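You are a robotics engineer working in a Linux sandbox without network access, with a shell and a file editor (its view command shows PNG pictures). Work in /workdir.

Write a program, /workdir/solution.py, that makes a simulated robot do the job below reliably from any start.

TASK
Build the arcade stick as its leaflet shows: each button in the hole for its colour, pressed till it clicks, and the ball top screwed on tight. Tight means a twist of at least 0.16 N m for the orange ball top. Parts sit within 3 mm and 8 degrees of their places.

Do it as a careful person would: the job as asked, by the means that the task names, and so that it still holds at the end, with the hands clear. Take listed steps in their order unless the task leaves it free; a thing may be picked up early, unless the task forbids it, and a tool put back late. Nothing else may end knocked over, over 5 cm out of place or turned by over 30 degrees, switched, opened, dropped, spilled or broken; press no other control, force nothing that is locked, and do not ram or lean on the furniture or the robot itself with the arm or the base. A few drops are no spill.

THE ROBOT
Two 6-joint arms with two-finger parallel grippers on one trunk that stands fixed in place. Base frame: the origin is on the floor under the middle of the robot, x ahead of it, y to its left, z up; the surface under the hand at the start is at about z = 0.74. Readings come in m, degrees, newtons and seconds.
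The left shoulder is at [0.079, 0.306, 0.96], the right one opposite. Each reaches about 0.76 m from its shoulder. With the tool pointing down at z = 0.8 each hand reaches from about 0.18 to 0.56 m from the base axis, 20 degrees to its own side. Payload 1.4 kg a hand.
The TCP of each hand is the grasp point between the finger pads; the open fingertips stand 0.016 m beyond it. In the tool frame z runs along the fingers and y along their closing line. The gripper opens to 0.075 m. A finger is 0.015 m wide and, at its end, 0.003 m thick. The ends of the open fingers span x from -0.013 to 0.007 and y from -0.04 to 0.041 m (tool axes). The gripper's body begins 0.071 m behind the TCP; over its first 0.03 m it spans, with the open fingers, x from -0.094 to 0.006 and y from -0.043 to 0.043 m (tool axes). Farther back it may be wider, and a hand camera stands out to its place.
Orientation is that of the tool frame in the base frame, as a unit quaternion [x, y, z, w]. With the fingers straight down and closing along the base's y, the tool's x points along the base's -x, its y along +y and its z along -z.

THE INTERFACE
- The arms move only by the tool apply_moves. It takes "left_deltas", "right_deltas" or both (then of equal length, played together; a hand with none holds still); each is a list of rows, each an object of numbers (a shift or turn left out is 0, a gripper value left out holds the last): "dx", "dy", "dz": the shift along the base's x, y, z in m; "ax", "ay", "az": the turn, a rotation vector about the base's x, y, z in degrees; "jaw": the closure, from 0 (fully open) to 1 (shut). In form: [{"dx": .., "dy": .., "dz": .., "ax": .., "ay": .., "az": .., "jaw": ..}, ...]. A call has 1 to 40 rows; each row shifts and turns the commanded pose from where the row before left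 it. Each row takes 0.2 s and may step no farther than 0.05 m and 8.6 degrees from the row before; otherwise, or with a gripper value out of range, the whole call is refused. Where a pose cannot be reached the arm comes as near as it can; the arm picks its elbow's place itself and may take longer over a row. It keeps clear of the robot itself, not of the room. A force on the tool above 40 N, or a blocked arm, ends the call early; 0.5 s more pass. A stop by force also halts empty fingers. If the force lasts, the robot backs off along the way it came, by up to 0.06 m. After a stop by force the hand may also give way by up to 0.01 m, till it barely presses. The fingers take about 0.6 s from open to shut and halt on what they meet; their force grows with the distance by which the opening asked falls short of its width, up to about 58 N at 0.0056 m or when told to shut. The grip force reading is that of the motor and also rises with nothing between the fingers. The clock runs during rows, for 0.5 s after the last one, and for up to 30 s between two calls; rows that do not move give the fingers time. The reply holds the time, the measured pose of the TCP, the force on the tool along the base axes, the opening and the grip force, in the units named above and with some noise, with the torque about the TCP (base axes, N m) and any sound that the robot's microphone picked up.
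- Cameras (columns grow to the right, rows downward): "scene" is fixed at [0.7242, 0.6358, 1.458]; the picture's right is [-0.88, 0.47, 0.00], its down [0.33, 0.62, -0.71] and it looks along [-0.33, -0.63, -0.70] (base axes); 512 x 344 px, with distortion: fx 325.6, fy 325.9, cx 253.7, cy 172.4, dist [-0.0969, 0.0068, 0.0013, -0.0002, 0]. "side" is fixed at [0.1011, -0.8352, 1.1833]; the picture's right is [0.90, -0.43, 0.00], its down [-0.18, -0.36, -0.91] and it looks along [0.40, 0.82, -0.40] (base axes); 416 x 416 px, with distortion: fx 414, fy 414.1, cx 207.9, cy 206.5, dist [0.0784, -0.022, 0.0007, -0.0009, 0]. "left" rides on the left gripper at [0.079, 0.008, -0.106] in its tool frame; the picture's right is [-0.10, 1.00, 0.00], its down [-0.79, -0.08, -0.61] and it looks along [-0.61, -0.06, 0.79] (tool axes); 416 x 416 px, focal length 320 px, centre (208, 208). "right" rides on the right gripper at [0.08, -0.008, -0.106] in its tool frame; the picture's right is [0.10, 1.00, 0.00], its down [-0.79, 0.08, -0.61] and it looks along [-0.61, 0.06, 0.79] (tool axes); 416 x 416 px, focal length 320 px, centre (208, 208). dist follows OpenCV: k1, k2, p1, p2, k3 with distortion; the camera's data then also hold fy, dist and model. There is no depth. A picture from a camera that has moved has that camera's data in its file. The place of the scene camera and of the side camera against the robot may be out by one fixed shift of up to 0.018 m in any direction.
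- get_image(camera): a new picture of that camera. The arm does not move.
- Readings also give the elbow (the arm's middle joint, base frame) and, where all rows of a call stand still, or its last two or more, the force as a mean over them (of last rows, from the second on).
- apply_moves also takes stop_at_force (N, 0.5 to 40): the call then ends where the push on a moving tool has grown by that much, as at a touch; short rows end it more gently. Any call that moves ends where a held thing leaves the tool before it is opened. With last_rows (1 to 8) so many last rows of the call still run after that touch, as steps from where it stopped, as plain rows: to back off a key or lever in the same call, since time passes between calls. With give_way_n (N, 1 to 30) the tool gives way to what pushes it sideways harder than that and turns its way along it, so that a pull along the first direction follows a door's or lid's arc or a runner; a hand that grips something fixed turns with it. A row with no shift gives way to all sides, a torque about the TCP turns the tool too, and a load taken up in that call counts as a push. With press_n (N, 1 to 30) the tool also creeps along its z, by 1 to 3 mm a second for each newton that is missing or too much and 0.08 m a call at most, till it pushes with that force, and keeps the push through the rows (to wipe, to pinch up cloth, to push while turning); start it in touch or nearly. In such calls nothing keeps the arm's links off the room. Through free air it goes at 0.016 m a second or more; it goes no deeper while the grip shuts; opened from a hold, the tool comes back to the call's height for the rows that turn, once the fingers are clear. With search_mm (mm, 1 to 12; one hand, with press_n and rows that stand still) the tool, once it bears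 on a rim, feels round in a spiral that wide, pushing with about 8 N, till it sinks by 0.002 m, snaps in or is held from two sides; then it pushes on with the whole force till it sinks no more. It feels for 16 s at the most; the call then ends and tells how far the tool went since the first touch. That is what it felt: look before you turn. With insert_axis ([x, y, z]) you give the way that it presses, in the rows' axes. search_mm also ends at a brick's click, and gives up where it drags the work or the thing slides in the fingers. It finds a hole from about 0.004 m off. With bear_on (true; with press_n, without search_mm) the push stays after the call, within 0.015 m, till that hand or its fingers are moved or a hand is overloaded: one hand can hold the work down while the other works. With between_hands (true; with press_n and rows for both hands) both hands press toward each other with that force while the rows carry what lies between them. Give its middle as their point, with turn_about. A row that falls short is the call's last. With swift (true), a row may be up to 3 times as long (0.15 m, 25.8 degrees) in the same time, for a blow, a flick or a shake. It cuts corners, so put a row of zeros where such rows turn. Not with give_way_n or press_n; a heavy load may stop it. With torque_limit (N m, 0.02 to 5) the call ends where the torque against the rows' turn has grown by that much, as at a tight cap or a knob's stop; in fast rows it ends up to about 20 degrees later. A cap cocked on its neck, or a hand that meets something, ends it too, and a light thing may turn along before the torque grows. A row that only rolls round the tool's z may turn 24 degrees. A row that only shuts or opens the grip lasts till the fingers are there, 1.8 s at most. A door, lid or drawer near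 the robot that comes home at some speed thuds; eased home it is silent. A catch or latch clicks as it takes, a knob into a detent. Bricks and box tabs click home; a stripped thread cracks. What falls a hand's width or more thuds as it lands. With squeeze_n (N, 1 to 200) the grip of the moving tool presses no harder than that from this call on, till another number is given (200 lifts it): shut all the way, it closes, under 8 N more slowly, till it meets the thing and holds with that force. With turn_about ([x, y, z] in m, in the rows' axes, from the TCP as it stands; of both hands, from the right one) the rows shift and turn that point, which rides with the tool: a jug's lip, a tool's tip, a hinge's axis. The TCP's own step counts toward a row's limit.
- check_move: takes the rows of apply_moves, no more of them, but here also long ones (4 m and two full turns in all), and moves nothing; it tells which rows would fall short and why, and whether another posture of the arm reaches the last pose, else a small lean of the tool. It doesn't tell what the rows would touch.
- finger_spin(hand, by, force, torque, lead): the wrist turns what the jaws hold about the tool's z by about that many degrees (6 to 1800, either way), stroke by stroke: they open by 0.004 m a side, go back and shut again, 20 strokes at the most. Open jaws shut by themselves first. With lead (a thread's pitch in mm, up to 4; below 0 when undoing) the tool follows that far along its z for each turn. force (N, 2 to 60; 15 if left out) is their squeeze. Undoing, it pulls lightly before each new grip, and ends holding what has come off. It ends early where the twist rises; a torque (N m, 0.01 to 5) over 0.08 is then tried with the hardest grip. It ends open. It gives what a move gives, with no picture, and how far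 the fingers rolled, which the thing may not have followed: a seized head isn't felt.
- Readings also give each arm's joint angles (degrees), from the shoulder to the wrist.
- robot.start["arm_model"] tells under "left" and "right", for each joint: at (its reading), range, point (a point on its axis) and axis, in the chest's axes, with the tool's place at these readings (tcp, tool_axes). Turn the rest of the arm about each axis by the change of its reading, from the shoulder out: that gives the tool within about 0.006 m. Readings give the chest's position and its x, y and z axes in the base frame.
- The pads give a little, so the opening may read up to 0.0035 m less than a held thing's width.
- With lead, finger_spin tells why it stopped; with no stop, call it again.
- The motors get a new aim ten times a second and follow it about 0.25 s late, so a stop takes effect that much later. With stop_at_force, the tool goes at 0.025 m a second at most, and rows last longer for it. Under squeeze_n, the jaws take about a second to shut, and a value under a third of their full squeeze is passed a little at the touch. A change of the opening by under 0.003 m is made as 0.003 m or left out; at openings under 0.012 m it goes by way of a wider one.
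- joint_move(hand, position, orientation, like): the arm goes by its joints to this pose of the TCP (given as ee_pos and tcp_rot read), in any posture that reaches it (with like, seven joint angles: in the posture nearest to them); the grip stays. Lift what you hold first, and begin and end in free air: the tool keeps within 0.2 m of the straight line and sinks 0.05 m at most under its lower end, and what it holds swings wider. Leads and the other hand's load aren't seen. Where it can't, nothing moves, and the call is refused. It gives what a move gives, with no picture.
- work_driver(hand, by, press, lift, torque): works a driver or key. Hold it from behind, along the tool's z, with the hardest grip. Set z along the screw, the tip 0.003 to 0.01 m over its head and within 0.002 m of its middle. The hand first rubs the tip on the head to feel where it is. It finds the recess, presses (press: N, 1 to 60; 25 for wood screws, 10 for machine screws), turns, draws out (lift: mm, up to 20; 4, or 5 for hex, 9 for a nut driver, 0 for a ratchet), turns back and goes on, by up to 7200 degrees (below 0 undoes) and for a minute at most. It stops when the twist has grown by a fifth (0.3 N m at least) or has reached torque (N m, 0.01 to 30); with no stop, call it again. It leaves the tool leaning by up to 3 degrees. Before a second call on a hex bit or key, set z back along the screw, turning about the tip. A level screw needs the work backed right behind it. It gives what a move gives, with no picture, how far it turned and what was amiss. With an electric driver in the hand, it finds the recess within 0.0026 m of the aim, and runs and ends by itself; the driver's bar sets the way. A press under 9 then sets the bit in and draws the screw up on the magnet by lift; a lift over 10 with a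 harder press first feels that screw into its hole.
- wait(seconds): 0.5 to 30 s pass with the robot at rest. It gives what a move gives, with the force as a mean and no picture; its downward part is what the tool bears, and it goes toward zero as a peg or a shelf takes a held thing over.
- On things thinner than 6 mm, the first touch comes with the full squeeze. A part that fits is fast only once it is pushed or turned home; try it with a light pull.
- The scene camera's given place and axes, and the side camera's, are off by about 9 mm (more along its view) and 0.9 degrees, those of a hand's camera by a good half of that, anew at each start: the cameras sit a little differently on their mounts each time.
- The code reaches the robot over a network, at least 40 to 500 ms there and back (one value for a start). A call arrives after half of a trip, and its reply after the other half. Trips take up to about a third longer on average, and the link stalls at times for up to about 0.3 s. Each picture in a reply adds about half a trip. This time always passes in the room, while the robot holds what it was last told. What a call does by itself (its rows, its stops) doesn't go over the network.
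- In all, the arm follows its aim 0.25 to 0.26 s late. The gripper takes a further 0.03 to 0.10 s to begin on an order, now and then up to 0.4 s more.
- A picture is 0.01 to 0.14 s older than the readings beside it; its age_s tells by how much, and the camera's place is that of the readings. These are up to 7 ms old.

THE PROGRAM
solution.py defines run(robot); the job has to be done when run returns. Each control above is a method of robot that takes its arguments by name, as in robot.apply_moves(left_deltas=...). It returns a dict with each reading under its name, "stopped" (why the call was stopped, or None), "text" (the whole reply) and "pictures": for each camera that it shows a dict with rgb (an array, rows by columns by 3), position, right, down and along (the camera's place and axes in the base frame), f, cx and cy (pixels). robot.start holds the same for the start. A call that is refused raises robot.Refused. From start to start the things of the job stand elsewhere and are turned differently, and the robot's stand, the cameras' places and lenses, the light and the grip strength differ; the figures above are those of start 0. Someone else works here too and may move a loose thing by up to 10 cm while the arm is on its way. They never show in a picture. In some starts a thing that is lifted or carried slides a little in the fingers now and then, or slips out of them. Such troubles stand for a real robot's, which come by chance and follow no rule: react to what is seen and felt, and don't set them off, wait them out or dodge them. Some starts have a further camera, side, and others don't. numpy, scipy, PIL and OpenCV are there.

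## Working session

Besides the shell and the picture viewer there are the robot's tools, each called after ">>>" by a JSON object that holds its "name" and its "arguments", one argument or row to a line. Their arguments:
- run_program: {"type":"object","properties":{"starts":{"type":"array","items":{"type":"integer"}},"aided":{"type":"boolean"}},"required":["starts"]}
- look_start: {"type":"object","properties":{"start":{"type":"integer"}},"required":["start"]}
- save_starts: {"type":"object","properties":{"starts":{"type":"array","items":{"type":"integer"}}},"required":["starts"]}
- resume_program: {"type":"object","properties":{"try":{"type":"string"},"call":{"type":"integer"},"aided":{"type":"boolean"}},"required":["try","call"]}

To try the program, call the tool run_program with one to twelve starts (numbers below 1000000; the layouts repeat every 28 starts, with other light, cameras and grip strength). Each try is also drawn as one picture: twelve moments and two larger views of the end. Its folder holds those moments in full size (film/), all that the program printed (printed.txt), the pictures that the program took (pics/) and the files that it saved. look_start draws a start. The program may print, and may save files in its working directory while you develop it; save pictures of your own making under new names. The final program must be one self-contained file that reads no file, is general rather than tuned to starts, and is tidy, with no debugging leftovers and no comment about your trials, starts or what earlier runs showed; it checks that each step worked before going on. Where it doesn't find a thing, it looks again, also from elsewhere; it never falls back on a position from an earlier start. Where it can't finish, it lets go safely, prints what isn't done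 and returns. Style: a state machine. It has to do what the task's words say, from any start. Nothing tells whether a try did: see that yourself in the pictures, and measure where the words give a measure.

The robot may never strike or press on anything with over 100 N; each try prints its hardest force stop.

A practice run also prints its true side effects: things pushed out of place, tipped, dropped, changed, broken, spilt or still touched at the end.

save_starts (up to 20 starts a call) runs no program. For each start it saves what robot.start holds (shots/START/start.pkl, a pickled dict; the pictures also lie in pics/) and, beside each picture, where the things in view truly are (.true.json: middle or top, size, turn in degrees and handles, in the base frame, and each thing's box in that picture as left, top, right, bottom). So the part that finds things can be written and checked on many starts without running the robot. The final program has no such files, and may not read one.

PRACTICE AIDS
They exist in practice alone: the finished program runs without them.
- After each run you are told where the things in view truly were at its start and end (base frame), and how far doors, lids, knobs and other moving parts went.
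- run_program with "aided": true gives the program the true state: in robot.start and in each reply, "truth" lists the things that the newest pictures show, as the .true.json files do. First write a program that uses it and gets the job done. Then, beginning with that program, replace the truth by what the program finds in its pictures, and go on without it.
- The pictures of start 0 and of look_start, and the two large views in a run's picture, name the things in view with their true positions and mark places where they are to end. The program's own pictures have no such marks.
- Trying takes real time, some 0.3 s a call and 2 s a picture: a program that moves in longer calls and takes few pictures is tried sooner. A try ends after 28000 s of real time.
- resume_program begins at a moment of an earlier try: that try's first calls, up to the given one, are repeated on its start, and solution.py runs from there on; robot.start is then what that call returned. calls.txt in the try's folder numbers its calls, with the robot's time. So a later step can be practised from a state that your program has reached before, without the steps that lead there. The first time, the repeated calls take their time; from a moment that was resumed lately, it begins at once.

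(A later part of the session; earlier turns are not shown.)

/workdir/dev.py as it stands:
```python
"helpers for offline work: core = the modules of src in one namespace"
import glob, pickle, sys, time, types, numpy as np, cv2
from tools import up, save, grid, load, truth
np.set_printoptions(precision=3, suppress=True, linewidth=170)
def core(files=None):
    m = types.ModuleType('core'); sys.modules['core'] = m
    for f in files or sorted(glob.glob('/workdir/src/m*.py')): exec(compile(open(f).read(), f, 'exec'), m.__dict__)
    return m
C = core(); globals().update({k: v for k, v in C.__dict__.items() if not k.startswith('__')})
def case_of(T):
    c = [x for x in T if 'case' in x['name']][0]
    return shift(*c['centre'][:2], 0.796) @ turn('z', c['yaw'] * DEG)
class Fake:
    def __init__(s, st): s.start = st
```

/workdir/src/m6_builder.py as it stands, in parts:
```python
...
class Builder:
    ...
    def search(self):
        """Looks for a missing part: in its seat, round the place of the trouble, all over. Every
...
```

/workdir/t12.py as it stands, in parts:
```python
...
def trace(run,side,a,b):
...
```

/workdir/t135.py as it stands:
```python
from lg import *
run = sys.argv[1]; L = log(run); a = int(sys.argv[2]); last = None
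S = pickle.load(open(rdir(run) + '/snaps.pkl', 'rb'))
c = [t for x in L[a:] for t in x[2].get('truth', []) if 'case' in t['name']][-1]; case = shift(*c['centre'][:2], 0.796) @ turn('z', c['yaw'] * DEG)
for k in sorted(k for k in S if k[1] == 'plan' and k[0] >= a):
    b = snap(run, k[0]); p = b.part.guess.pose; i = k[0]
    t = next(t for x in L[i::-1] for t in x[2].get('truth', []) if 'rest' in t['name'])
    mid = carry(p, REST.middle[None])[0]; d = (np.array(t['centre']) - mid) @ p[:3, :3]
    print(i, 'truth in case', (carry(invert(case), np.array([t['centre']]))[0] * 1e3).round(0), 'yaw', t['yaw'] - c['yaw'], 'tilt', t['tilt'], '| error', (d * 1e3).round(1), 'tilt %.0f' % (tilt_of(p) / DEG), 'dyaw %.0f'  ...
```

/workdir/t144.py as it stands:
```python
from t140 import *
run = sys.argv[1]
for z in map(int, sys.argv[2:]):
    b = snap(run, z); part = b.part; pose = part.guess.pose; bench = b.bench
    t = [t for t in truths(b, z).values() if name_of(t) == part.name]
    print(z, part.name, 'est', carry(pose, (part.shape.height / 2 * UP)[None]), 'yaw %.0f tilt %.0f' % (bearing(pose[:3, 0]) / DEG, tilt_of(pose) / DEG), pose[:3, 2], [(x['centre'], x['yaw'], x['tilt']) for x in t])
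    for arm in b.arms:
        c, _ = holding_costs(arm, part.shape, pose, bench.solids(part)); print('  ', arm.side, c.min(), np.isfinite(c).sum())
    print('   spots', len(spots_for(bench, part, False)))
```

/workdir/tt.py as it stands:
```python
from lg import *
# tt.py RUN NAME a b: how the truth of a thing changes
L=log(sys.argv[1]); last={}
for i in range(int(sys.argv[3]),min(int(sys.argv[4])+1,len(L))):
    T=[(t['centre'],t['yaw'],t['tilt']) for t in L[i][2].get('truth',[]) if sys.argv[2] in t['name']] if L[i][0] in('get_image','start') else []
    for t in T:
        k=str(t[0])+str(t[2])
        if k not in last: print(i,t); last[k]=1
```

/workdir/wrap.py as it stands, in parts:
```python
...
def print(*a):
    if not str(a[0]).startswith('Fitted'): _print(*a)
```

>>> {"name": "run_program", "arguments": {
  "starts": [297,298,299,300,301,302,303,304,305,306,307,308],
  "aided": true
}}

```text
start 297: the program ran to its end; ended at 1523 s after 668 calls; force stops 0; side effects: none; picture: runs/070_start297/film.png
truly, at the start (base frame, m): grey arcade stick case middle [0.44, -0.019, 0.789], turned -90.0 degrees; black shaft cover middle [0.452, 0.19, 0.755], turned -113.0 degrees; wooden palm rest middle [0.589, 0.412, 0.748], turned 111.0 degrees; red arcade button middle [0.652, -0.11, 0.756], turned -116.0 degrees; yellow arcade button middle [0.242, 0.228, 0.756], turned 116.0 degrees; green arcade button middle [0.327, -0.285, 0.756], turned 23.0 degrees; blue arcade button middle [0.496, -0.252, 0.756], turned -27.0 degrees; green arcade button middle [0.251, 0.051, 0.756], turned -87.0 degrees; blue arcade button middle [0.585, -0.309, 0.756], turned 149.0 degrees; red arcade button middle [0.299, -0.202, 0.756], turned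 -21.0 degrees; yellow arcade button middle [0.398, 0.281, 0.756], turned -81.0 degrees; small white arcade button middle [0.385, -0.351, 0.756], turned -77.0 degrees; small purple arcade button middle [0.597, 0.065, 0.756], turned -141.0 degrees; orange ball top middle [0.66, -0.004, 0.756], turned 125.0 degrees; black pickup middle [0.43, -0.49, 0.757], turned -90.0 degrees; lever parts board middle [0.545, 0.21, 0.747], turned -90.0 degrees
truly, at the end (base frame, m): grey arcade stick case middle [0.44, -0.019, 0.789], turned -90.0 degrees; black shaft cover middle [0.454, 0.076, 0.811], turned -77.0 degrees; white dust washer middle [0.455, 0.075, 0.797], turned 54.0 degrees; wooden palm rest middle [0.365, -0.018, 0.804], turned -90.0 degrees; red arcade button middle [0.462, -0.014, 0.791], turned -98.0 degrees; yellow arcade button middle [0.424, -0.137, 0.791], turned 52.0 degrees; green arcade button middle [0.474, -0.096, 0.791], turned 83.0 degrees; blue arcade button middle [0.466, -0.137, 0.791], turned 9.0 degrees; green arcade button middle [0.42, -0.014, 0.791], turned -146.0 degrees; blue arcade button middle [0.432, -0.055, 0.791], turned -132.0 degrees; red arcade button middle [0.432, -0.096, 0.791], turned -130.0 degrees; yellow arcade button middle [0.474, -0.055, 0.791], turned -116.0 degrees; small white arcade button middle [0.517, 0.106, 0.791], turned -26.0 degrees; small purple arcade button middle [0.517, 0.041, 0.791], turned -146.0 degrees; orange ball top middle [0.455, 0.076, 0.845], turned 22.0 degrees; black pickup middle [0.43, -0.49, 0.757], turned -90.0 degrees
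Setback: the red button is not where it was seen.
Setback: the left arm stopped in row 4 (left hand): the held thing left the tool; the commanded pose is now the measured one.
Setback: the palm rest is out of reach.
The arcade stick is built.
calls 666 clock 1523 real 682 MB [213] setbacks {8: 1, 10: 1, 13: 1} off: []; worst of the rest 1.5 [[21.0], [22.0], [22.0]]

start 298: the program ran to its end; ended at 1440 s after 570 calls; force stops 0; side effects: none; picture: runs/070_start298/film.png
truly, at the start (base frame, m): grey arcade stick case middle [0.368, 0.06, 0.789], turned 169.0 degrees; black shaft cover middle [0.664, 0.171, 0.755], turned -9.0 degrees; white dust washer middle [0.659, 0.339, 0.755], turned -92.0 degrees; wooden palm rest middle [0.43, 0.453, 0.748], turned -177.0 degrees; red arcade button middle [0.649, -0.193, 0.756], turned 28.0 degrees; yellow arcade button middle [0.195, 0.244, 0.756], turned 122.0 degrees; green arcade button middle [0.647, -0.113, 0.756], turned -53.0 degrees; blue arcade button middle [0.444, -0.221, 0.756], turned -118.0 degrees; green arcade button middle [0.483, 0.359, 0.756], turned 4.0 degrees; blue arcade button middle [0.52, 0.237, 0.756], turned -47.0 degrees; red arcade button middle [0.62, -0.041, 0.756], turned -165.0 degrees; yellow arcade button middle [0.592, 0.208, 0.756], turned 170.0 degrees; small white arcade button middle [0.342, -0.283, 0.756], turned 48.0 degrees; small purple arcade button middle [0.512, 0.529, 0.756], turned -23.0 degrees; orange ball top middle [0.353, 0.279, 0.756], turned 46.0 degrees; black pickup middle [0.43, -0.39, 0.757], turned -90.0 degrees
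truly, at the end (base frame, m): grey arcade stick case middle [0.368, 0.06, 0.789], turned 169.0 degrees; black shaft cover middle [0.458, 0.027, 0.811], turned -116.0 degrees; white dust washer middle [0.459, 0.027, 0.797], turned -125.0 degrees; wooden palm rest middle [0.383, 0.132, 0.804], turned 169.0 degrees; red arcade button middle [0.294, 0.082, 0.791], turned 125.0 degrees; yellow arcade button middle [0.327, 0.033, 0.791], turned 108.0 degrees; green arcade button middle [0.377, 0.078, 0.791], turned -46.0 degrees; blue arcade button middle [0.335, 0.074, 0.791], turned -79.0 degrees; green arcade button middle [0.286, 0.041, 0.791], turned -55.0 degrees; blue arcade button middle [0.248, 0.056, 0.791], turned -79.0 degrees; red arcade button middle [0.369, 0.037, 0.791], turned -144.0 degrees; yellow arcade button middle [0.256, 0.098, 0.791], turned -120.0 degrees; small white arcade button middle [0.477, -0.039, 0.791], turned -179.0 degrees; small purple arcade button middle [0.413, -0.027, 0.791], turned -94.0 degrees; orange ball top middle [0.459, 0.027, 0.845], turned -85.0 degrees; silver pickup middle [0.43, -0.465, 0.757], turned -90.0 degrees
Setback: the green button is not where it was seen.
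The arcade stick is built.
calls 568 clock 1439 real 618 MB [194] setbacks {6: 1} off: []; worst of the rest 1.4 [[-86.0], [-85.0], [-85.0]]

start 299: the program ran to its end; ended at 1251 s after 547 calls; force stops 0; side effects: none; picture: runs/070_start299/film.png
truly, at the start (base frame, m): grey arcade stick case middle [0.562, -0.046, 0.789], turned -6.0 degrees; black shaft cover middle [0.677, 0.251, 0.755], turned -147.0 degrees; white dust washer middle [0.707, 0.155, 0.755], turned -89.0 degrees; wooden palm rest middle [0.356, 0.271, 0.748], turned 88.0 degrees; red arcade button middle [0.575, -0.356, 0.756], turned 163.0 degrees; yellow arcade button middle [0.369, 0.104, 0.756], turned -173.0 degrees; green arcade button middle [0.354, -0.099, 0.756], turned -152.0 degrees; blue arcade button middle [0.499, -0.353, 0.756], turned 39.0 degrees; green arcade button middle [0.572, 0.241, 0.756], turned -5.0 degrees; blue arcade button middle [0.434, -0.336, 0.756], turned -58.0 degrees; red arcade button middle [0.705, -0.219, 0.756], turned -60.0 degrees; yellow arcade button middle [0.497, 0.213, 0.756], turned -67.0 degrees; small white arcade button middle [0.34, -0.426, 0.756], turned -128.0 degrees; small purple arcade button middle [0.575, 0.352, 0.756], turned -110.0 degrees; orange ball top middle [0.568, 0.153, 0.756], turned -133.0 degrees; black pickup middle [0.53, -0.54, 0.757], turned -90.0 degrees
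truly, at the end (base frame, m): grey arcade stick case middle [0.562, -0.046, 0.789], turned -6.0 degrees; black shaft cover middle [0.469, -0.021, 0.811], turned 178.0 degrees; white dust washer middle [0.468, -0.021, 0.797], turned -129.0 degrees; wooden palm rest middle [0.554, -0.12, 0.804], turned -6.0 degrees; red arcade button middle [0.638, -0.062, 0.791], turned -160.0 degrees; yellow arcade button middle [0.678, -0.074, 0.791], turned 160.0 degrees; green arcade button middle [0.555, -0.065, 0.791], turned -140.0 degrees; blue arcade button middle [0.682, -0.032, 0.791], turned 68.0 degrees; green arcade button middle [0.642, -0.02, 0.791], turned -30.0 degrees; blue arcade button middle [0.597, -0.058, 0.791], turned -16.0 degrees; red arcade button middle [0.559, -0.024, 0.791], turned -40.0 degrees; yellow arcade button middle [0.601, -0.016, 0.791], turned -85.0 degrees; small white arcade button middle [0.446, 0.043, 0.791], turned 49.0 degrees; small purple arcade button middle [0.51, 0.037, 0.791], turned -146.0 degrees; orange ball top middle [0.469, -0.021, 0.845], turned -142.0 degrees; black pickup middle [0.53, -0.54, 0.757], turned -90.0 degrees
The arcade stick is built.
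calls 545 clock 1250 real 603 MB [195] setbacks {} off: []; worst of the rest 1.1 [[-137.0], [-142.0]]

start 300: the program ran to its end; ended at 1310 s after 557 calls; force stops 0; side effects: none; picture: runs/070_start300/film.png
truly, at the start (base frame, m): grey arcade stick case middle [0.416, -0.094, 0.789], turned -178.0 degrees; black shaft cover middle [0.384, 0.264, 0.755], turned -179.0 degrees; white dust washer middle [0.583, 0.175, 0.755], turned -90.0 degrees; wooden palm rest middle [0.511, 0.36, 0.748], turned 124.0 degrees; red arcade button middle [0.258, -0.283, 0.756], turned -167.0 degrees; yellow arcade button middle [0.37, 0.198, 0.756], turned -132.0 degrees; green arcade button middle [0.507, -0.298, 0.756], turned -37.0 degrees; blue arcade button middle [0.381, -0.245, 0.756], turned -85.0 degrees; green arcade button middle [0.549, 0.069, 0.756], turned -120.0 degrees; blue arcade button middle [0.625, -0.273, 0.756], turned -131.0 degrees; red arcade button middle [0.381, -0.352, 0.756], turned -7.0 degrees; yellow arcade button middle [0.255, 0.247, 0.756], turned -89.0 degrees; small white arcade button middle [0.497, -0.375, 0.756], turned -89.0 degrees; small purple arcade button middle [0.614, -0.062, 0.756], turned 85.0 degrees; orange ball top middle [0.393, 0.079, 0.756], turned 175.0 degrees; black pickup middle [0.43, -0.54, 0.757], turned -90.0 degrees
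truly, at the end (base frame, m): grey arcade stick case middle [0.416, -0.094, 0.789], turned -178.0 degrees; black shaft cover middle [0.511, -0.106, 0.811], turned 38.0 degrees; white dust washer middle [0.511, -0.107, 0.797], turned -55.0 degrees; wooden palm rest middle [0.413, -0.02, 0.804], turned -178.0 degrees; red arcade button middle [0.422, -0.116, 0.791], turned -177.0 degrees; yellow arcade button middle [0.382, -0.129, 0.791], turned 74.0 degrees; green arcade button middle [0.341, -0.131, 0.791], turned -9.0 degrees; blue arcade button middle [0.299, -0.124, 0.791], turned -32.0 degrees; green arcade button middle [0.421, -0.074, 0.791], turned -139.0 degrees; blue arcade button middle [0.38, -0.087, 0.791], turned -91.0 degrees; red arcade button middle [0.339, -0.089, 0.791], turned 49.0 degrees; yellow arcade button middle [0.298, -0.082, 0.791], turned -94.0 degrees; small white arcade button middle [0.544, -0.167, 0.791], turned -173.0 degrees; small purple arcade button middle [0.479, -0.169, 0.791], turned 96.0 degrees; orange ball top middle [0.512, -0.106, 0.845], turned 152.0 degrees; black pickup middle [0.43, -0.54, 0.757], turned -90.0 degrees
The arcade stick is built.
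calls 555 clock 1310 real 590 MB [194] setbacks {} off: []; worst of the rest 1.4 [[151.0], [151.0], [152.0]]

start 301: the program ran to its end; ended at 1423 s after 602 calls; force stops 0; side effects: none; picture: runs/070_start301/film.png
truly, at the start (base frame, m): grey arcade stick case middle [0.365, 0.374, 0.789], turned -41.0 degrees; black shaft cover middle [0.314, 0.648, 0.755], turned -115.0 degrees; white dust washer middle [0.213, 0.618, 0.755], turned -21.0 degrees; wooden palm rest middle [0.168, 0.795, 0.748], turned 38.0 degrees; red arcade button middle [0.535, 0.258, 0.756], turned -37.0 degrees; yellow arcade button middle [0.158, 0.465, 0.756], turned -17.0 degrees; green arcade button middle [0.234, 0.234, 0.756], turned -64.0 degrees; blue arcade button middle [0.432, 0.117, 0.756], turned -94.0 degrees; green arcade button middle [-0.02, 0.569, 0.756], turned -46.0 degrees; blue arcade button middle [0.479, 0.474, 0.756], turned -63.0 degrees; red arcade button middle [0.599, 0.296, 0.756], turned -5.0 degrees; yellow arcade button middle [0.181, 0.309, 0.756], turned 46.0 degrees; small white arcade button middle [0.519, 0.077, 0.756], turned -131.0 degrees; small purple arcade button middle [0.419, 0.56, 0.756], turned 179.0 degrees; orange ball top middle [0.292, 0.552, 0.757], turned 124.0 degrees; lever parts board middle [0.203, 0.592, 0.747], turned -21.0 degrees
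truly, at the end (base frame, m): grey arcade stick case middle [0.383, 0.383, 0.789], turned -48.0 degrees; black shaft cover middle [0.332, 0.464, 0.811], turned -139.0 degrees; white dust washer middle [0.332, 0.464, 0.797], turned 3.0 degrees; wooden palm rest middle [0.328, 0.334, 0.804], turned -48.0 degrees; red arcade button middle [0.429, 0.32, 0.791], turned -24.0 degrees; yellow arcade button middle [0.45, 0.284, 0.791], turned -167.0 degrees; green arcade button middle [0.46, 0.348, 0.791], turned -1.0 degrees; blue arcade button middle [0.401, 0.35, 0.791], turned -58.0 degrees; green arcade button middle [0.365, 0.373, 0.791], turned -140.0 degrees; blue arcade button middle [0.481, 0.312, 0.791], turned -109.0 degrees; red arcade button middle [0.396, 0.401, 0.791], turned 7.0 degrees; yellow arcade button middle [0.433, 0.378, 0.791], turned 16.0 degrees; small white arcade button middle [0.358, 0.527, 0.791], turned -176.0 degrees; small purple arcade button middle [0.401, 0.479, 0.791], turned 107.0 degrees; orange ball top middle [0.331, 0.463, 0.845], turned 50.0 degrees; lever parts board middle [0.203, 0.592, 0.747], turned -21.0 degrees
Setback: the red button is not where it was seen.
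The arcade stick is built.
calls 600 clock 1423 real 641 MB [194] setbacks {2: 1} off: []; worst of the rest 1.6 [[50.0], [50.0], [50.0]]

start 302: the program ran to its end; ended at 1702 s after 621 calls; force stops 0; side effects: none; picture: runs/070_start302/film.png
truly, at the start (base frame, m): grey arcade stick case middle [0.431, -0.095, 0.789], turned 168.0 degrees; black shaft cover middle [0.536, 0.124, 0.755], turned 136.0 degrees; white dust washer middle [0.658, 0.168, 0.755], turned -90.0 degrees; wooden palm rest middle [0.54, 0.282, 0.748], turned -5.0 degrees; red arcade button middle [0.599, -0.319, 0.756], turned 115.0 degrees; yellow arcade button middle [0.411, 0.2, 0.756], turned 0.0 degrees; green arcade button middle [0.571, -0.42, 0.756], turned 141.0 degrees; blue arcade button middle [0.471, -0.401, 0.756], turned 105.0 degrees; green arcade button middle [0.401, 0.074, 0.756], turned -11.0 degrees; blue arcade button middle [0.44, -0.332, 0.756], turned -156.0 degrees; red arcade button middle [0.664, -0.153, 0.756], turned -119.0 degrees; yellow arcade button middle [0.562, 0.37, 0.756], turned -74.0 degrees; small white arcade button middle [0.53, -0.29, 0.756], turned 110.0 degrees; small purple arcade button middle [0.383, 0.274, 0.756], turned 46.0 degrees; orange ball top middle [0.669, -0.018, 0.756], turned -2.0 degrees; black pickup middle [0.48, -0.54, 0.757], turned -90.0 degrees
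truly, at the end (base frame, m): grey arcade stick case middle [0.421, -0.082, 0.789], turned 171.0 degrees; black shaft cover middle [0.512, -0.112, 0.811], turned 97.0 degrees; white dust washer middle [0.512, -0.112, 0.797], turned -129.0 degrees; wooden palm rest middle [0.432, -0.009, 0.804], turned -9.0 degrees; red arcade button middle [0.346, -0.062, 0.791], turned 147.0 degrees; yellow arcade button middle [0.38, -0.11, 0.791], turned -28.0 degrees; green arcade button middle [0.429, -0.063, 0.791], turned 90.0 degrees; blue arcade button middle [0.387, -0.069, 0.791], turned 156.0 degrees; green arcade button middle [0.34, -0.104, 0.791], turned -116.0 degrees; blue arcade button middle [0.301, -0.089, 0.791], turned -126.0 degrees; red arcade button middle [0.423, -0.105, 0.791], turned -117.0 degrees; yellow arcade button middle [0.307, -0.048, 0.791], turned 120.0 degrees; small white arcade button middle [0.533, -0.178, 0.791], turned 65.0 degrees; small purple arcade button middle [0.468, -0.168, 0.791], turned -69.0 degrees; orange ball top middle [0.513, -0.112, 0.845], turned -132.0 degrees; black pickup middle [0.48, -0.54, 0.757], turned -90.0 degrees
Setback: the white button is not where it was seen.
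The arcade stick is built.
calls 619 clock 1700 real 696 MB [195] setbacks {0: 1} off: []; worst of the rest 0.9 [[-133.0], [-132.0], [-132.0]]

start 303: the program ran to its end; ended at 1323 s after 545 calls; force stops 0; side effects: none; picture: runs/070_start303/film.png
truly, at the start (base frame, m): grey arcade stick case middle [0.437, -0.033, 0.789], turned -4.0 degrees; black shaft cover middle [0.659, -0.062, 0.755], turned 84.0 degrees; white dust washer middle [0.621, 0.175, 0.755], turned -88.0 degrees; wooden palm rest middle [0.402, 0.367, 0.748], turned 67.0 degrees; red arcade button middle [0.234, -0.259, 0.756], turned -32.0 degrees; yellow arcade button middle [0.223, 0.044, 0.756], turned -123.0 degrees; green arcade button middle [0.436, -0.268, 0.756], turned 103.0 degrees; blue arcade button middle [0.679, -0.294, 0.756], turned -145.0 degrees; green arcade button middle [0.474, 0.182, 0.756], turned -81.0 degrees; blue arcade button middle [0.491, -0.184, 0.756], turned -64.0 degrees; red arcade button middle [0.561, -0.356, 0.756], turned -63.0 degrees; yellow arcade button middle [0.344, 0.15, 0.756], turned 93.0 degrees; small white arcade button middle [0.638, -0.108, 0.756], turned 127.0 degrees; small purple arcade button middle [0.436, 0.12, 0.756], turned -12.0 degrees; orange ball top middle [0.61, 0.315, 0.756], turned -29.0 degrees; black pickup middle [0.48, -0.54, 0.757], turned -90.0 degrees
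truly, at the end (base frame, m): grey arcade stick case middle [0.437, -0.033, 0.789], turned -4.0 degrees; black shaft cover middle [0.342, -0.012, 0.811], turned 93.0 degrees; white dust washer middle [0.343, -0.012, 0.797], turned 161.0 degrees; wooden palm rest middle [0.432, -0.107, 0.804], turned -4.0 degrees; red arcade button middle [0.433, -0.011, 0.791], turned 12.0 degrees; yellow arcade button middle [0.553, -0.057, 0.791], turned -41.0 degrees; green arcade button middle [0.43, -0.053, 0.791], turned 138.0 degrees; blue arcade button middle [0.472, -0.044, 0.791], turned -111.0 degrees; green arcade button middle [0.516, -0.005, 0.791], turned -100.0 degrees; blue arcade button middle [0.556, -0.015, 0.791], turned -50.0 degrees; red arcade button middle [0.513, -0.047, 0.791], turned -25.0 degrees; yellow arcade button middle [0.475, -0.002, 0.791], turned -19.0 degrees; small white arcade button middle [0.317, 0.052, 0.791], turned -170.0 degrees; small purple arcade button middle [0.382, 0.048, 0.791], turned -41.0 degrees; orange ball top middle [0.343, -0.012, 0.845], turned -81.0 degrees; black pickup middle [0.48, -0.54, 0.757], turned -90.0 degrees
The arcade stick is built.
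calls 543 clock 1322 real 601 MB [194] setbacks {} off: []; worst of the rest 1.5 [[-82.0], [-81.0], [-81.0]]

start 304: the program ran to its end; ended at 1316 s after 589 calls; force stops 0; side effects: none; picture: runs/070_start304/film.png
truly, at the start (base frame, m): grey arcade stick case middle [0.512, -0.124, 0.789], turned -93.0 degrees; black shaft cover middle [0.518, 0.265, 0.755], turned -85.0 degrees; white dust washer middle [0.633, 0.125, 0.755], turned -90.0 degrees; wooden palm rest middle [0.308, 0.196, 0.748], turned 142.0 degrees; red arcade button middle [0.674, -0.174, 0.756], turned -40.0 degrees; yellow arcade button middle [0.363, 0.004, 0.756], turned -47.0 degrees; green arcade button middle [0.25, -0.28, 0.756], turned -135.0 degrees; blue arcade button middle [0.561, -0.388, 0.756], turned -127.0 degrees; green arcade button middle [0.664, 0.234, 0.756], turned -90.0 degrees; blue arcade button middle [0.423, -0.442, 0.756], turned 173.0 degrees; red arcade button middle [0.359, -0.33, 0.756], turned 17.0 degrees; yellow arcade button middle [0.713, 0.095, 0.756], turned -149.0 degrees; small white arcade button middle [0.426, -0.371, 0.756], turned -147.0 degrees; small purple arcade button middle [0.662, -0.02, 0.756], turned 99.0 degrees; orange ball top middle [0.485, 0.146, 0.756], turned -37.0 degrees; black pickup middle [0.48, -0.59, 0.757], turned -90.0 degrees
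truly, at the end (base frame, m): grey arcade stick case middle [0.49, -0.148, 0.789], turned -85.0 degrees; black shaft cover middle [0.496, -0.052, 0.811], turned -116.0 degrees; white dust washer middle [0.495, -0.051, 0.797], turned -130.0 degrees; wooden palm rest middle [0.416, -0.155, 0.804], turned 95.0 degrees; red arcade button middle [0.511, -0.141, 0.791], turned -31.0 degrees; yellow arcade button middle [0.527, -0.181, 0.791], turned 127.0 degrees; green arcade button middle [0.531, -0.222, 0.791], turned 111.0 degrees; blue arcade button middle [0.526, -0.263, 0.791], turned -68.0 degrees; green arcade button middle [0.469, -0.145, 0.791], turned -129.0 degrees; blue arcade button middle [0.485, -0.184, 0.791], turned 172.0 degrees; red arcade button middle [0.489, -0.225, 0.791], turned 46.0 degrees; yellow arcade button middle [0.484, -0.267, 0.791], turned 140.0 degrees; small white arcade button middle [0.555, -0.016, 0.791], turned -95.0 degrees; small purple arcade button middle [0.561, -0.081, 0.791], turned 90.0 degrees; orange ball top middle [0.496, -0.052, 0.845], turned -54.0 degrees; black pickup middle [0.48, -0.59, 0.757], turned -90.0 degrees
The arcade stick is built.
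calls 587 clock 1316 real 595 MB [194] setbacks {} off: []; worst of the rest 2.0 [[-50.0], [-54.0], [-54.0]]

start 305: the program ran to its end; ended at 1318 s after 583 calls; force stops 0; side effects: none; picture: runs/070_start305/film.png
truly, at the start (base frame, m): grey arcade stick case middle [0.501, -0.023, 0.789], turned -92.0 degrees; black shaft cover middle [0.56, 0.187, 0.755], turned -111.0 degrees; white dust washer middle [0.677, 0.223, 0.755], turned -98.0 degrees; wooden palm rest middle [0.39, 0.383, 0.748], turned 95.0 degrees; red arcade button middle [0.681, -0.218, 0.756], turned 4.0 degrees; yellow arcade button middle [0.464, 0.365, 0.756], turned -42.0 degrees; green arcade button middle [0.541, -0.256, 0.756], turned -46.0 degrees; blue arcade button middle [0.687, -0.123, 0.756], turned 12.0 degrees; green arcade button middle [0.324, -0.05, 0.756], turned -84.0 degrees; blue arcade button middle [0.317, -0.18, 0.756], turned 173.0 degrees; red arcade button middle [0.414, -0.269, 0.756], turned 4.0 degrees; yellow arcade button middle [0.351, 0.17, 0.756], turned 47.0 degrees; small white arcade button middle [0.532, -0.373, 0.756], turned 164.0 degrees; small purple arcade button middle [0.55, 0.273, 0.756], turned -124.0 degrees; orange ball top middle [0.666, -0.015, 0.756], turned 51.0 degrees; black pickup middle [0.48, -0.49, 0.757], turned -90.0 degrees
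truly, at the end (base frame, m): grey arcade stick case middle [0.473, -0.028, 0.789], turned -82.0 degrees; black shaft cover middle [0.474, 0.068, 0.811], turned -128.0 degrees; white dust washer middle [0.474, 0.068, 0.797], turned -118.0 degrees; wooden palm rest middle [0.399, -0.039, 0.804], turned -82.0 degrees; red arcade button middle [0.494, -0.02, 0.791], turned 31.0 degrees; yellow arcade button middle [0.473, -0.147, 0.791], turned -87.0 degrees; green arcade button middle [0.517, -0.1, 0.791], turned -75.0 degrees; blue arcade button middle [0.515, -0.142, 0.791], turned 15.0 degrees; green arcade button middle [0.452, -0.026, 0.791], turned 2.0 degrees; blue arcade button middle [0.47, -0.065, 0.791], turned -75.0 degrees; red arcade button middle [0.476, -0.106, 0.791], turned -39.0 degrees; yellow arcade button middle [0.512, -0.059, 0.791], turned 57.0 degrees; small white arcade button middle [0.532, 0.106, 0.791], turned -145.0 degrees; small purple arcade button middle [0.541, 0.042, 0.791], turned -138.0 degrees; orange ball top middle [0.474, 0.068, 0.845], turned 79.0 degrees; black pickup middle [0.48, -0.49, 0.757], turned -90.0 degrees
The arcade stick is built.
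calls 581 clock 1318 real 623 MB [189] setbacks {} off: []; worst of the rest 1.1 [[79.0], [79.0], [79.0]]

start 306: the program ran to its end; ended at 1286 s after 576 calls; force stops 0; side effects: none; picture: runs/070_start306/film.png
truly, at the start (base frame, m): grey arcade stick case middle [0.465, -0.13, 0.789], turned -90.0 degrees; black shaft cover middle [0.321, -0.03, 0.755], turned 96.0 degrees; white dust washer middle [0.545, 0.15, 0.755], turned -92.0 degrees; wooden palm rest middle [0.526, 0.337, 0.748], turned -148.0 degrees; red arcade button middle [0.273, -0.182, 0.756], turned -26.0 degrees; yellow arcade button middle [0.678, 0.154, 0.756], turned -58.0 degrees; green arcade button middle [0.496, -0.341, 0.756], turned 151.0 degrees; blue arcade button middle [0.207, -0.208, 0.756], turned 172.0 degrees; green arcade button middle [0.269, 0.15, 0.756], turned 151.0 degrees; blue arcade button middle [0.635, -0.257, 0.756], turned -101.0 degrees; red arcade button middle [0.575, -0.478, 0.756], turned 97.0 degrees; yellow arcade button middle [0.423, 0.194, 0.756], turned 13.0 degrees; small white arcade button middle [0.437, -0.39, 0.756], turned -99.0 degrees; small purple arcade button middle [0.4, 0.076, 0.756], turned -172.0 degrees; orange ball top middle [0.602, 0.017, 0.756], turned 174.0 degrees; black pickup middle [0.43, -0.59, 0.757], turned -90.0 degrees
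truly, at the end (base frame, m): grey arcade stick case middle [0.465, -0.13, 0.789], turned -90.0 degrees; black shaft cover middle [0.479, -0.035, 0.811], turned 60.0 degrees; white dust washer middle [0.479, -0.035, 0.797], turned -127.0 degrees; wooden palm rest middle [0.391, -0.13, 0.804], turned 90.0 degrees; red arcade button middle [0.487, -0.125, 0.791], turned 35.0 degrees; yellow arcade button middle [0.499, -0.166, 0.791], turned -91.0 degrees; green arcade button middle [0.499, -0.207, 0.791], turned -142.0 degrees; blue arcade button middle [0.457, -0.166, 0.791], turned 96.0 degrees; green arcade button middle [0.445, -0.125, 0.791], turned -159.0 degrees; blue arcade button middle [0.491, -0.248, 0.791], turned -73.0 degrees; red arcade button middle [0.457, -0.207, 0.791], turned 160.0 degrees; yellow arcade button middle [0.449, -0.248, 0.791], turned -27.0 degrees; small white arcade button middle [0.542, -0.005, 0.791], turned -54.0 degrees; small purple arcade button middle [0.542, -0.07, 0.791], turned 153.0 degrees; orange ball top middle [0.48, -0.035, 0.845], turned 135.0 degrees; black pickup middle [0.43, -0.59, 0.757], turned -90.0 degrees
The arcade stick is built.
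calls 574 clock 1285 real 581 MB [194] setbacks {} off: []; worst of the rest 1.2 [[134.0], [135.0], [135.0]]

start 307: the program ran to its end; ended at 1528 s after 646 calls; force stops 0; side effects: none; picture: runs/070_start307/film.png
truly, at the start (base frame, m): grey arcade stick case middle [0.529, -0.187, 0.789], turned 86.0 degrees; black shaft cover middle [0.389, 0.081, 0.755], turned 125.0 degrees; white dust washer middle [0.61, 0.089, 0.755], turned -87.0 degrees; wooden palm rest middle [0.48, 0.277, 0.748], turned 172.0 degrees; red arcade button middle [0.259, -0.35, 0.756], turned -15.0 degrees; yellow arcade button middle [0.263, 0.066, 0.756], turned 171.0 degrees; green arcade button middle [0.671, -0.418, 0.756], turned -58.0 degrees; blue arcade button middle [0.334, -0.234, 0.756], turned -176.0 degrees; green arcade button middle [0.32, 0.078, 0.756], turned 110.0 degrees; blue arcade button middle [0.473, -0.446, 0.756], turned -152.0 degrees; red arcade button middle [0.329, -0.163, 0.756], turned 161.0 degrees; yellow arcade button middle [0.297, 0.144, 0.756], turned 173.0 degrees; small white arcade button middle [0.392, -0.411, 0.756], turned -116.0 degrees; small purple arcade button middle [0.379, -0.107, 0.756], turned -38.0 degrees; orange ball top middle [0.376, -0.003, 0.756], turned -118.0 degrees; lever parts board middle [0.582, 0.087, 0.747], turned -87.0 degrees
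truly, at the end (base frame, m): grey arcade stick case middle [0.504, -0.2, 0.789], turned 78.0 degrees; black shaft cover middle [0.468, -0.289, 0.811], turned 136.0 degrees; white dust washer middle [0.468, -0.289, 0.797], turned -111.0 degrees; wooden palm rest middle [0.576, -0.216, 0.804], turned -102.0 degrees; red arcade button middle [0.528, -0.126, 0.791], turned 119.0 degrees; yellow arcade button middle [0.478, -0.157, 0.791], turned -175.0 degrees; green arcade button middle [0.522, -0.209, 0.791], turned -43.0 degrees; blue arcade button middle [0.503, -0.079, 0.791], turned 93.0 degrees; green arcade button middle [0.487, -0.117, 0.791], turned 127.0 degrees; blue arcade button middle [0.519, -0.166, 0.791], turned -92.0 degrees; red arcade button middle [0.481, -0.2, 0.791], turned 135.0 degrees; yellow arcade button middle [0.545, -0.088, 0.791], turned 123.0 degrees; small white arcade button middle [0.402, -0.306, 0.791], turned -111.0 degrees; small purple arcade button middle [0.416, -0.242, 0.791], turned -116.0 degrees; orange ball top middle [0.469, -0.289, 0.845], turned -162.0 degrees; black pickup middle [0.43, -0.59, 0.757], turned -90.0 degrees
Setback: the dust washer does not go in.
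Setback: the dust washer does not go in.
The arcade stick is built.
calls 644 clock 1528 real 747 MB [195] setbacks {11: 2} off: []; worst of the rest 1.9 [[-163.0], [-162.0], [-162.0]]

start 308: the program ran to its end; ended at 1342 s after 595 calls; force stops 0; side effects: none; picture: runs/070_start308/film.png
truly, at the start (base frame, m): grey arcade stick case middle [0.509, -0.104, 0.789], turned -93.0 degrees; black shaft cover middle [0.661, 0.073, 0.755], turned -107.0 degrees; white dust washer middle [0.583, 0.175, 0.755], turned -90.0 degrees; wooden palm rest middle [0.439, 0.281, 0.748], turned -1.0 degrees; red arcade button middle [0.356, -0.301, 0.756], turned 46.0 degrees; yellow arcade button middle [0.593, 0.372, 0.756], turned -7.0 degrees; green arcade button middle [0.417, -0.379, 0.756], turned -136.0 degrees; blue arcade button middle [0.417, -0.476, 0.756], turned 83.0 degrees; green arcade button middle [0.295, 0.099, 0.756], turned -25.0 degrees; blue arcade button middle [0.604, -0.377, 0.756], turned -157.0 degrees; red arcade button middle [0.512, -0.377, 0.756], turned -20.0 degrees; yellow arcade button middle [0.398, 0.125, 0.756], turned -175.0 degrees; small white arcade button middle [0.344, -0.201, 0.756], turned 179.0 degrees; small purple arcade button middle [0.748, 0.136, 0.756], turned -99.0 degrees; orange ball top middle [0.664, 0.144, 0.756], turned -2.0 degrees; black pickup middle [0.43, -0.54, 0.757], turned -90.0 degrees
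truly, at the end (base frame, m): grey arcade stick case middle [0.509, -0.104, 0.789], turned -93.0 degrees; black shaft cover middle [0.528, -0.01, 0.811], turned -111.0 degrees; white dust washer middle [0.528, -0.01, 0.797], turned -58.0 degrees; wooden palm rest middle [0.434, -0.1, 0.804], turned -93.0 degrees; red arcade button middle [0.531, -0.1, 0.791], turned -23.0 degrees; yellow arcade button middle [0.487, -0.221, 0.791], turned -75.0 degrees; green arcade button middle [0.539, -0.183, 0.791], turned 161.0 degrees; blue arcade button middle [0.499, -0.14, 0.791], turned 45.0 degrees; green arcade button middle [0.489, -0.098, 0.791], turned -123.0 degrees; blue arcade button middle [0.528, -0.224, 0.791], turned -114.0 degrees; red arcade button middle [0.497, -0.181, 0.791], turned -53.0 degrees; yellow arcade button middle [0.541, -0.142, 0.791], turned -174.0 degrees; small white arcade button middle [0.592, 0.016, 0.791], turned -142.0 degrees; small purple arcade button middle [0.589, -0.048, 0.791], turned -108.0 degrees; orange ball top middle [0.529, -0.01, 0.845], turned -21.0 degrees; black pickup middle [0.43, -0.54, 0.757], turned -90.0 degrees
Setback: the white button is not where it was seen.
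The arcade stick is built.
calls 593 clock 1342 real 598 MB [194] setbacks {0: 1} off: []; worst of the rest 1.2 [[-21.0], [-20.0], [-21.0]]
```

```bash
cd /workdir && export OMP_NUM_THREADS=1; grep -v colour runs/070_start297/trace.txt | sed -n '/=== shaft cover/,$p' | cut -c1-170; grep -v colour runs/070_start307/trace.txt | sed -n '/=== dust washer/,/=== ball/p' | cut -c1-170; python3 tt.py 070_start307 washer 0 700 | cut -c1-100
```

```text
355-355 choose 0s  === shaft cover 
355-360 study 6s 0.33/3.0 0.09/2.2 0.23/2.2 0.15/2.2 0.22/2.0 0.45/4.4 
360-360 plan 2s  right cost 6.9 lean 20 direct
360-360 plan 1s  left cost 0.4 lean 5 direct
360-369 pick 6s 0.56/0.5 0.64/1.0 0.62/0.4 
369-370 bring 1s  SETBACK the left arm stopped in row 4 (left hand): the held thing left the tool; the commanded pose is now the measured one
370-373 recover 1s  
373-376 reassess 2s  
376-392 search 16s 0.16/2.8 0.17/4.4 0.20/5.0 0.60/2.6 0.48/1.1 0.53/1.7 
392-392 choose 0s  === shaft cover 
392-396 study 3s 0.57/1.6 0.68/3.5 0.11/1.9 0.22/4.1 0.19/3.0 0.53/2.1 
396-396 plan 30s  left cost 20.4 lean 50 spot
396-405 pick 6s 0.79/1.1 0.69/1.5 0.71/0.7 
405-412 hand_over 8s 0.65/1.7 0.65/1.2 0.68/1.6 
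412-412 choose 0s  === shaft cover 
412-416 study 4s 0.16/3.4 0.18/1.4 0.36/1.7 0.25/2.6 0.31/2.0 0.09/3.2 
416-416 plan 1s  left cost 0.4 lean 5 direct
416-425 pick 5s 0.49/0.2 0.60/1.3 0.58/0.4 
425-443 bring 21s 0.40/0.7 0.40/0.6 0.40/0.6 0.36/0.6 0.37/0.5 0.37/0.7 
443-444 inspect 1s 0.54/0.6 0.55/1.6 
444-444 choose 0s  === dust washer 
444-448 study 3s 0.05/0.9 0.10/1.8 0.03/1.7 0.16/2.5 -0.03/0.7 0.07/1.3 
448-448 plan 1s  left cost 4.7 lean 5 direct
448-463 pick 9s 0.89/0.4 0.92/0.5 0.92/1.8 0.92/0.6 0.89/0.6 0.89/1.3 
463-472 bring 9s 0.18/3.0 0.69/1.5 0.69/1.6 
472-473 inspect 1s 0.73/1.7 0.73/1.8 
473-473 choose 0s  === ball top 
473-481 study 6s 0.68/1.1 0.73/1.2 0.70/0.7 0.73/1.1 0.68/1.6 0.68/0.7 
481-481 plan 2s  right cost 14.1 lean 52 spot
481-493 pick 8s 0.64/1.0 0.73/1.1 0.58/1.3 
493-499 hand_over 4s 0.60/0.7 0.60/0.2 0.59/0.3 
499-499 choose 0s  === ball top 
499-510 study 9s 0.62/0.7 0.86/1.3 0.86/0.1 0.82/0.8 0.62/0.6 0.86/0.8 
510-510 plan 0s  left cost 1.4 lean 0 direct
510-519 pick 5s 0.86/0.7 0.84/0.9 0.76/1.7 
519-527 bring 6s 0.64/0.3 0.64/0.1 0.64/0.2 
527-528 inspect 0s 0.83/1.1 0.83/0.7 
580    stop stopped in row 15 (left hand): the torque grew by the amount [(-90.0, 0.74), (21.0, 0.828)]
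587    stop stopped in row 4 (left hand): the torque grew by the amount  [(-90.0, 0.74), (22.0, 0.828)]
594    stop stopped in row 4 (left hand): the torque grew by the amount  [(-90.0, 0.74), (22.0, 0.828)]
528-598 screw 80s 0.82/0.2 0.82/2.2 
598-598 choose 0s  === palm rest 
598-603 study 4s 0.31/0.9 0.50/1.6 0.27/1.0 0.47/1.4 0.26/1.1 0.37/1.4 
603-603 plan 0s  left cost inf lean 180 direct
603-603 clear_way 0s  SETBACK the palm rest is out of reach
603-606 recover 1s  
606-608 reassess 2s  
608-616 search 7s 0.44/0.7 0.61/0.5 0.38/0.6 0.43/2.1 0.61/0.6 0.34/0.5 
616-616 choose 0s  === palm rest 
616-620 study 4s 0.31/1.2 0.69/1.6 0.30/1.2 0.66/1.6 0.31/2.3 0.64/1.5 
620-620 plan 6s  left cost 36.7 lean 21 spot
620-629 pick 6s 0.68/1.3 0.76/3.4 0.78/1.0 
629-635 hand_over 5s 0.71/1.3 0.70/1.3 0.71/1.4 
635-635 choose 0s  === palm rest 
635-639 study 3s 0.50/0.7 0.47/1.5 0.42/0.4 0.39/1.2 0.38/1.6 0.36/0.9 
639-639 plan 0s  left cost 6.0 lean 0 direct
639-648 pick 5s 0.78/0.9 0.68/1.2 0.66/2.0 
648-657 bring 11s 0.65/0.9 0.65/0.5 0.65/0.5 
657-662 inspect 4s 0.75/0.3 0.73/2.8 0.50/3.2 0.50/3.4 0.43/1.8 0.45/3.5 
662-666 finish 2s  
390-390 choose 0s  === dust washer 
390-395 study 8s 0.02/0.3 0.01/0.9 0.06/0.8 0.03/0.8 0.07/0.7 0.02/1.6 
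395-395 plan 1s  right cost 24.0 lean 52 direct
395-406 pick 8s 0.67/2.7 0.70/4.3 0.58/2.0 
406-432 bring 43s 0.59/0.9 0.43/0.9 0.59/1.4 0.59/0.8 0.44/1.2 0.59/1.2 SETBACK the dust washer does not go in
432-433 recover 1s  
433-458 bring 41s 0.53/0.6 0.47/1.2 0.47/1.0 0.53/0.6 0.51/1.4 0.48/1.1 SETBACK the dust washer does not go in
458-459 recover 1s  
459-465 put_aside 6s 0.60/0.8 0.70/0.8 0.70/0.7 
465-467 reassess 1s  
467-467 choose 0s  === dust washer 
467-467 plan 1s  right cost 19.7 lean 45 direct
467-482 pick 7s 0.69/2.7 0.59/0.8 0.67/1.2 0.63/1.4 0.64/0.9 0.68/1.2 
482-490 bring 7s 0.53/2.4 0.55/1.1 0.55/1.0 
490-491 inspect 1s 0.78/1.8 0.73/1.9 
491-491 choose 0s  === ball top 
0 ([0.61, 0.089, 0.755], -87.0, 0)
410 ([0.466, -0.288, 0.844], -90.0, 0)
418 ([0.463, -0.29, 0.843], -90.0, 3)
426 ([0.462, -0.29, 0.844], -90.0, 3)
436 ([0.461, -0.292, 0.84], -69.0, 3)
444 ([0.463, -0.293, 0.842], -69.0, 3)
452 ([0.464, -0.292, 0.843], -69.0, 3)
461 ([0.584, 0.072, 0.802], -60.0, 3)
467 ([0.603, 0.086, 0.755], -60.0, 0)
485 ([0.467, -0.289, 0.842], -111.0, 1)
491 ([0.468, -0.289, 0.797], -111.0, 0)
```

```bash
cd /workdir && export OMP_NUM_THREADS=1; python3 t135.py 070_start297 598; python3 t144.py 070_start297 603 620; python3 tt.py 070_start297 rest 0 700 | cut -c1-100;  python3 lg.py fits 070_start297 598 603
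```

```text
603 truth in case [-431.  149.  -48.] yaw 201.0 tilt 0 | error [-2.8 -4.8 -0.7] tilt 0 dyaw 0
620 truth in case [-431.  149.  -48.] yaw 201.0 tilt 0 | error [-1.9 -5.8 -0.8] tilt 0 dyaw 0
639 truth in case [-339.  -72.  -48.] yaw 90.0 tilt 0 | error [ 5.2  1.8 -1. ] tilt 0 dyaw -0
603 palm rest est [[0.584 0.413 0.749]] yaw 111 tilt 0 [0. 0. 1.] [([0.589, 0.412, 0.748], 111.0, 0)]
   left inf 0
   right inf 0
   spots 61
620 palm rest est [[0.583 0.412 0.749]] yaw 111 tilt 0 [0. 0. 1.] [([0.589, 0.412, 0.748], 111.0, 0)]
   left 17.85971657427765 3
   right inf 0
   spots 61
0 ([0.589, 0.412, 0.748], 111.0, 0)
631 ([0.381, 0.322, 0.793], 0.0, 5)
637 ([0.368, 0.32, 0.748], 0.0, 0)
651 ([0.366, -0.019, 0.824], -90.0, 0)
658 ([0.365, -0.018, 0.804], -90.0, 0)
```

```bash
cd /workdir && export OMP_NUM_THREADS=1; for r in runs/*start{17,45,73,101,129,157,185,213,241,269}; do [ -f $r/trace.txt ] && { echo $r; grep -v colour $r/trace.txt | sed -n '/=== palm rest/,$p' | grep -E "plan|SETB|put_aside|hand_over" | cut -c1-100; }; done 2>/dev/null
cat > t151.py <<'E'
"highest plan costs by layout and step, over the later runs"
import glob, re, collections
D = collections.defaultdict(list)
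for f in sorted(glob.glob('runs/0[4-9]*_start*/trace.txt')):
    run = f.split('/')[1]; n = int(run[:3]); s = int(run.split('start')[1])
    if n < 44 or n in (47, 49) or 53 <= n <= 69 and n not in (59, 60): continue
    step = None; k = -1; seen = False
    for l in open(f):
        m = re.search(r'=== (\w+ \w+)', l)
        if m and m[1] != step: step = m[1]; seen = False
        m = re.search(r'plan .* cost (\S+) lean (\d+) (\w+)', l)
        if m and not seen:
            seen = True
            if float(m[1]) > 17: D[s % 28, step].append('%s%s' % (m[1], m[3][0]))
for k in sorted(D): print(k, ' '.join(D[k]))
E
python3 t151.py
```

```text
runs/031_start17
537-537 plan 0s  left cost 13.6 lean 6 direct
runs/036_start73
runs/038_start101
517-517 plan 0s  left cost 14.3 lean 6 direct
runs/045_start157
578-578 plan 0s  left cost 13.8 lean 6 direct
runs/048_start185
610-610 plan 8s  left cost 34.7 lean 16 spot
620-626 hand_over 6s 0.77/0.8 0.79/1.3 0.79/1.2 
626-626 plan 0s  left cost 6.4 lean 0 direct
runs/051_start241
546-546 plan 7s  left cost 32.4 lean 12 spot
556-562 hand_over 6s 0.74/0.8 0.79/2.3 0.74/0.6 
562-562 plan 0s  left cost 6.4 lean 0 direct
runs/059_start269
548-548 plan 9s  left cost 29.1 lean 21 direct
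557-580 bring 50s 0.51/2.0 0.59/3.2 0.59/2.7 0.50/1.9 0.48/1.5 0.56/1.2 SETBACK the palm rest does n
581-603 bring 50s 0.51/2.0 0.55/3.2 0.57/1.8 0.49/2.2 0.53/3.3 0.56/1.5 SETBACK the palm rest does n
604-610 put_aside 8s 0.55/2.7 0.57/1.7 0.60/1.7 
612-612 plan 0s  left cost 6.4 lean 0 direct
637-645 inspect 7s 0.58/2.8 0.65/2.6 0.57/4.3 0.84/5.1 0.76/2.2 0.76/1.0 SETBACK the palm rest is no
650-650 plan 0s  right cost 4.0 lean 2 direct
665-687 bring 46s 0.72/2.3 0.76/2.4 0.76/2.0 0.73/2.3 0.76/2.5 0.77/2.7 SETBACK the palm rest does n
688-710 bring 47s 0.70/2.5 0.76/2.3 0.77/2.7 0.70/2.0 0.77/2.6 0.77/2.2 SETBACK the palm rest does n
711-717 put_aside 7s 0.72/4.0 0.72/1.6 0.72/0.8 
719-719 plan 0s  right cost 7.5 lean 0 direct
744-751 inspect 6s 0.25/1.0 0.50/4.3 0.60/1.2 0.69/1.0 0.21/1.2 0.40/5.0 SETBACK the palm rest is no
(0, 'purple button') 21.0d 17.4d 17.7d
(4, 'palm rest') 18.1s 18.3s 18.0s 18.0s
(9, 'ball top') 17.7s 18.5s
(10, 'palm rest') 20.7s 20.5s 20.8s
(11, 'dust washer') 20.9d 20.8d
(13, 'palm rest') 17.9s 18.1s 18.0s 17.9s 17.9s
(13, 'yellow button') 22.0d
(14, 'shaft cover') 20.6s 20.7s 20.7s 20.7s
(16, 'palm rest') 30.3s 30.4s 30.3s 31.3s
(17, 'palm rest') 34.7s 32.4s 29.1d infd
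(19, 'dust washer') 22.1d
(19, 'palm rest') 17.4d 17.5d 17.4d 17.5d 17.6d 17.3d
(21, 'ball top') 24.0s 22.6s 20.4s 20.6s 22.2s 20.8s
(22, 'ball top') 19.7s 17.6s 18.0s
(22, 'dust washer') 17.3d
(24, 'palm rest') 17.6d 18.4s 17.4d 17.5d 17.9d
(26, 'ball top') 17.3d 17.3d
(27, 'dust washer') 24.2d 24.0d 24.0d
(27, 'palm rest') 18.6s 18.6s 18.8s
```

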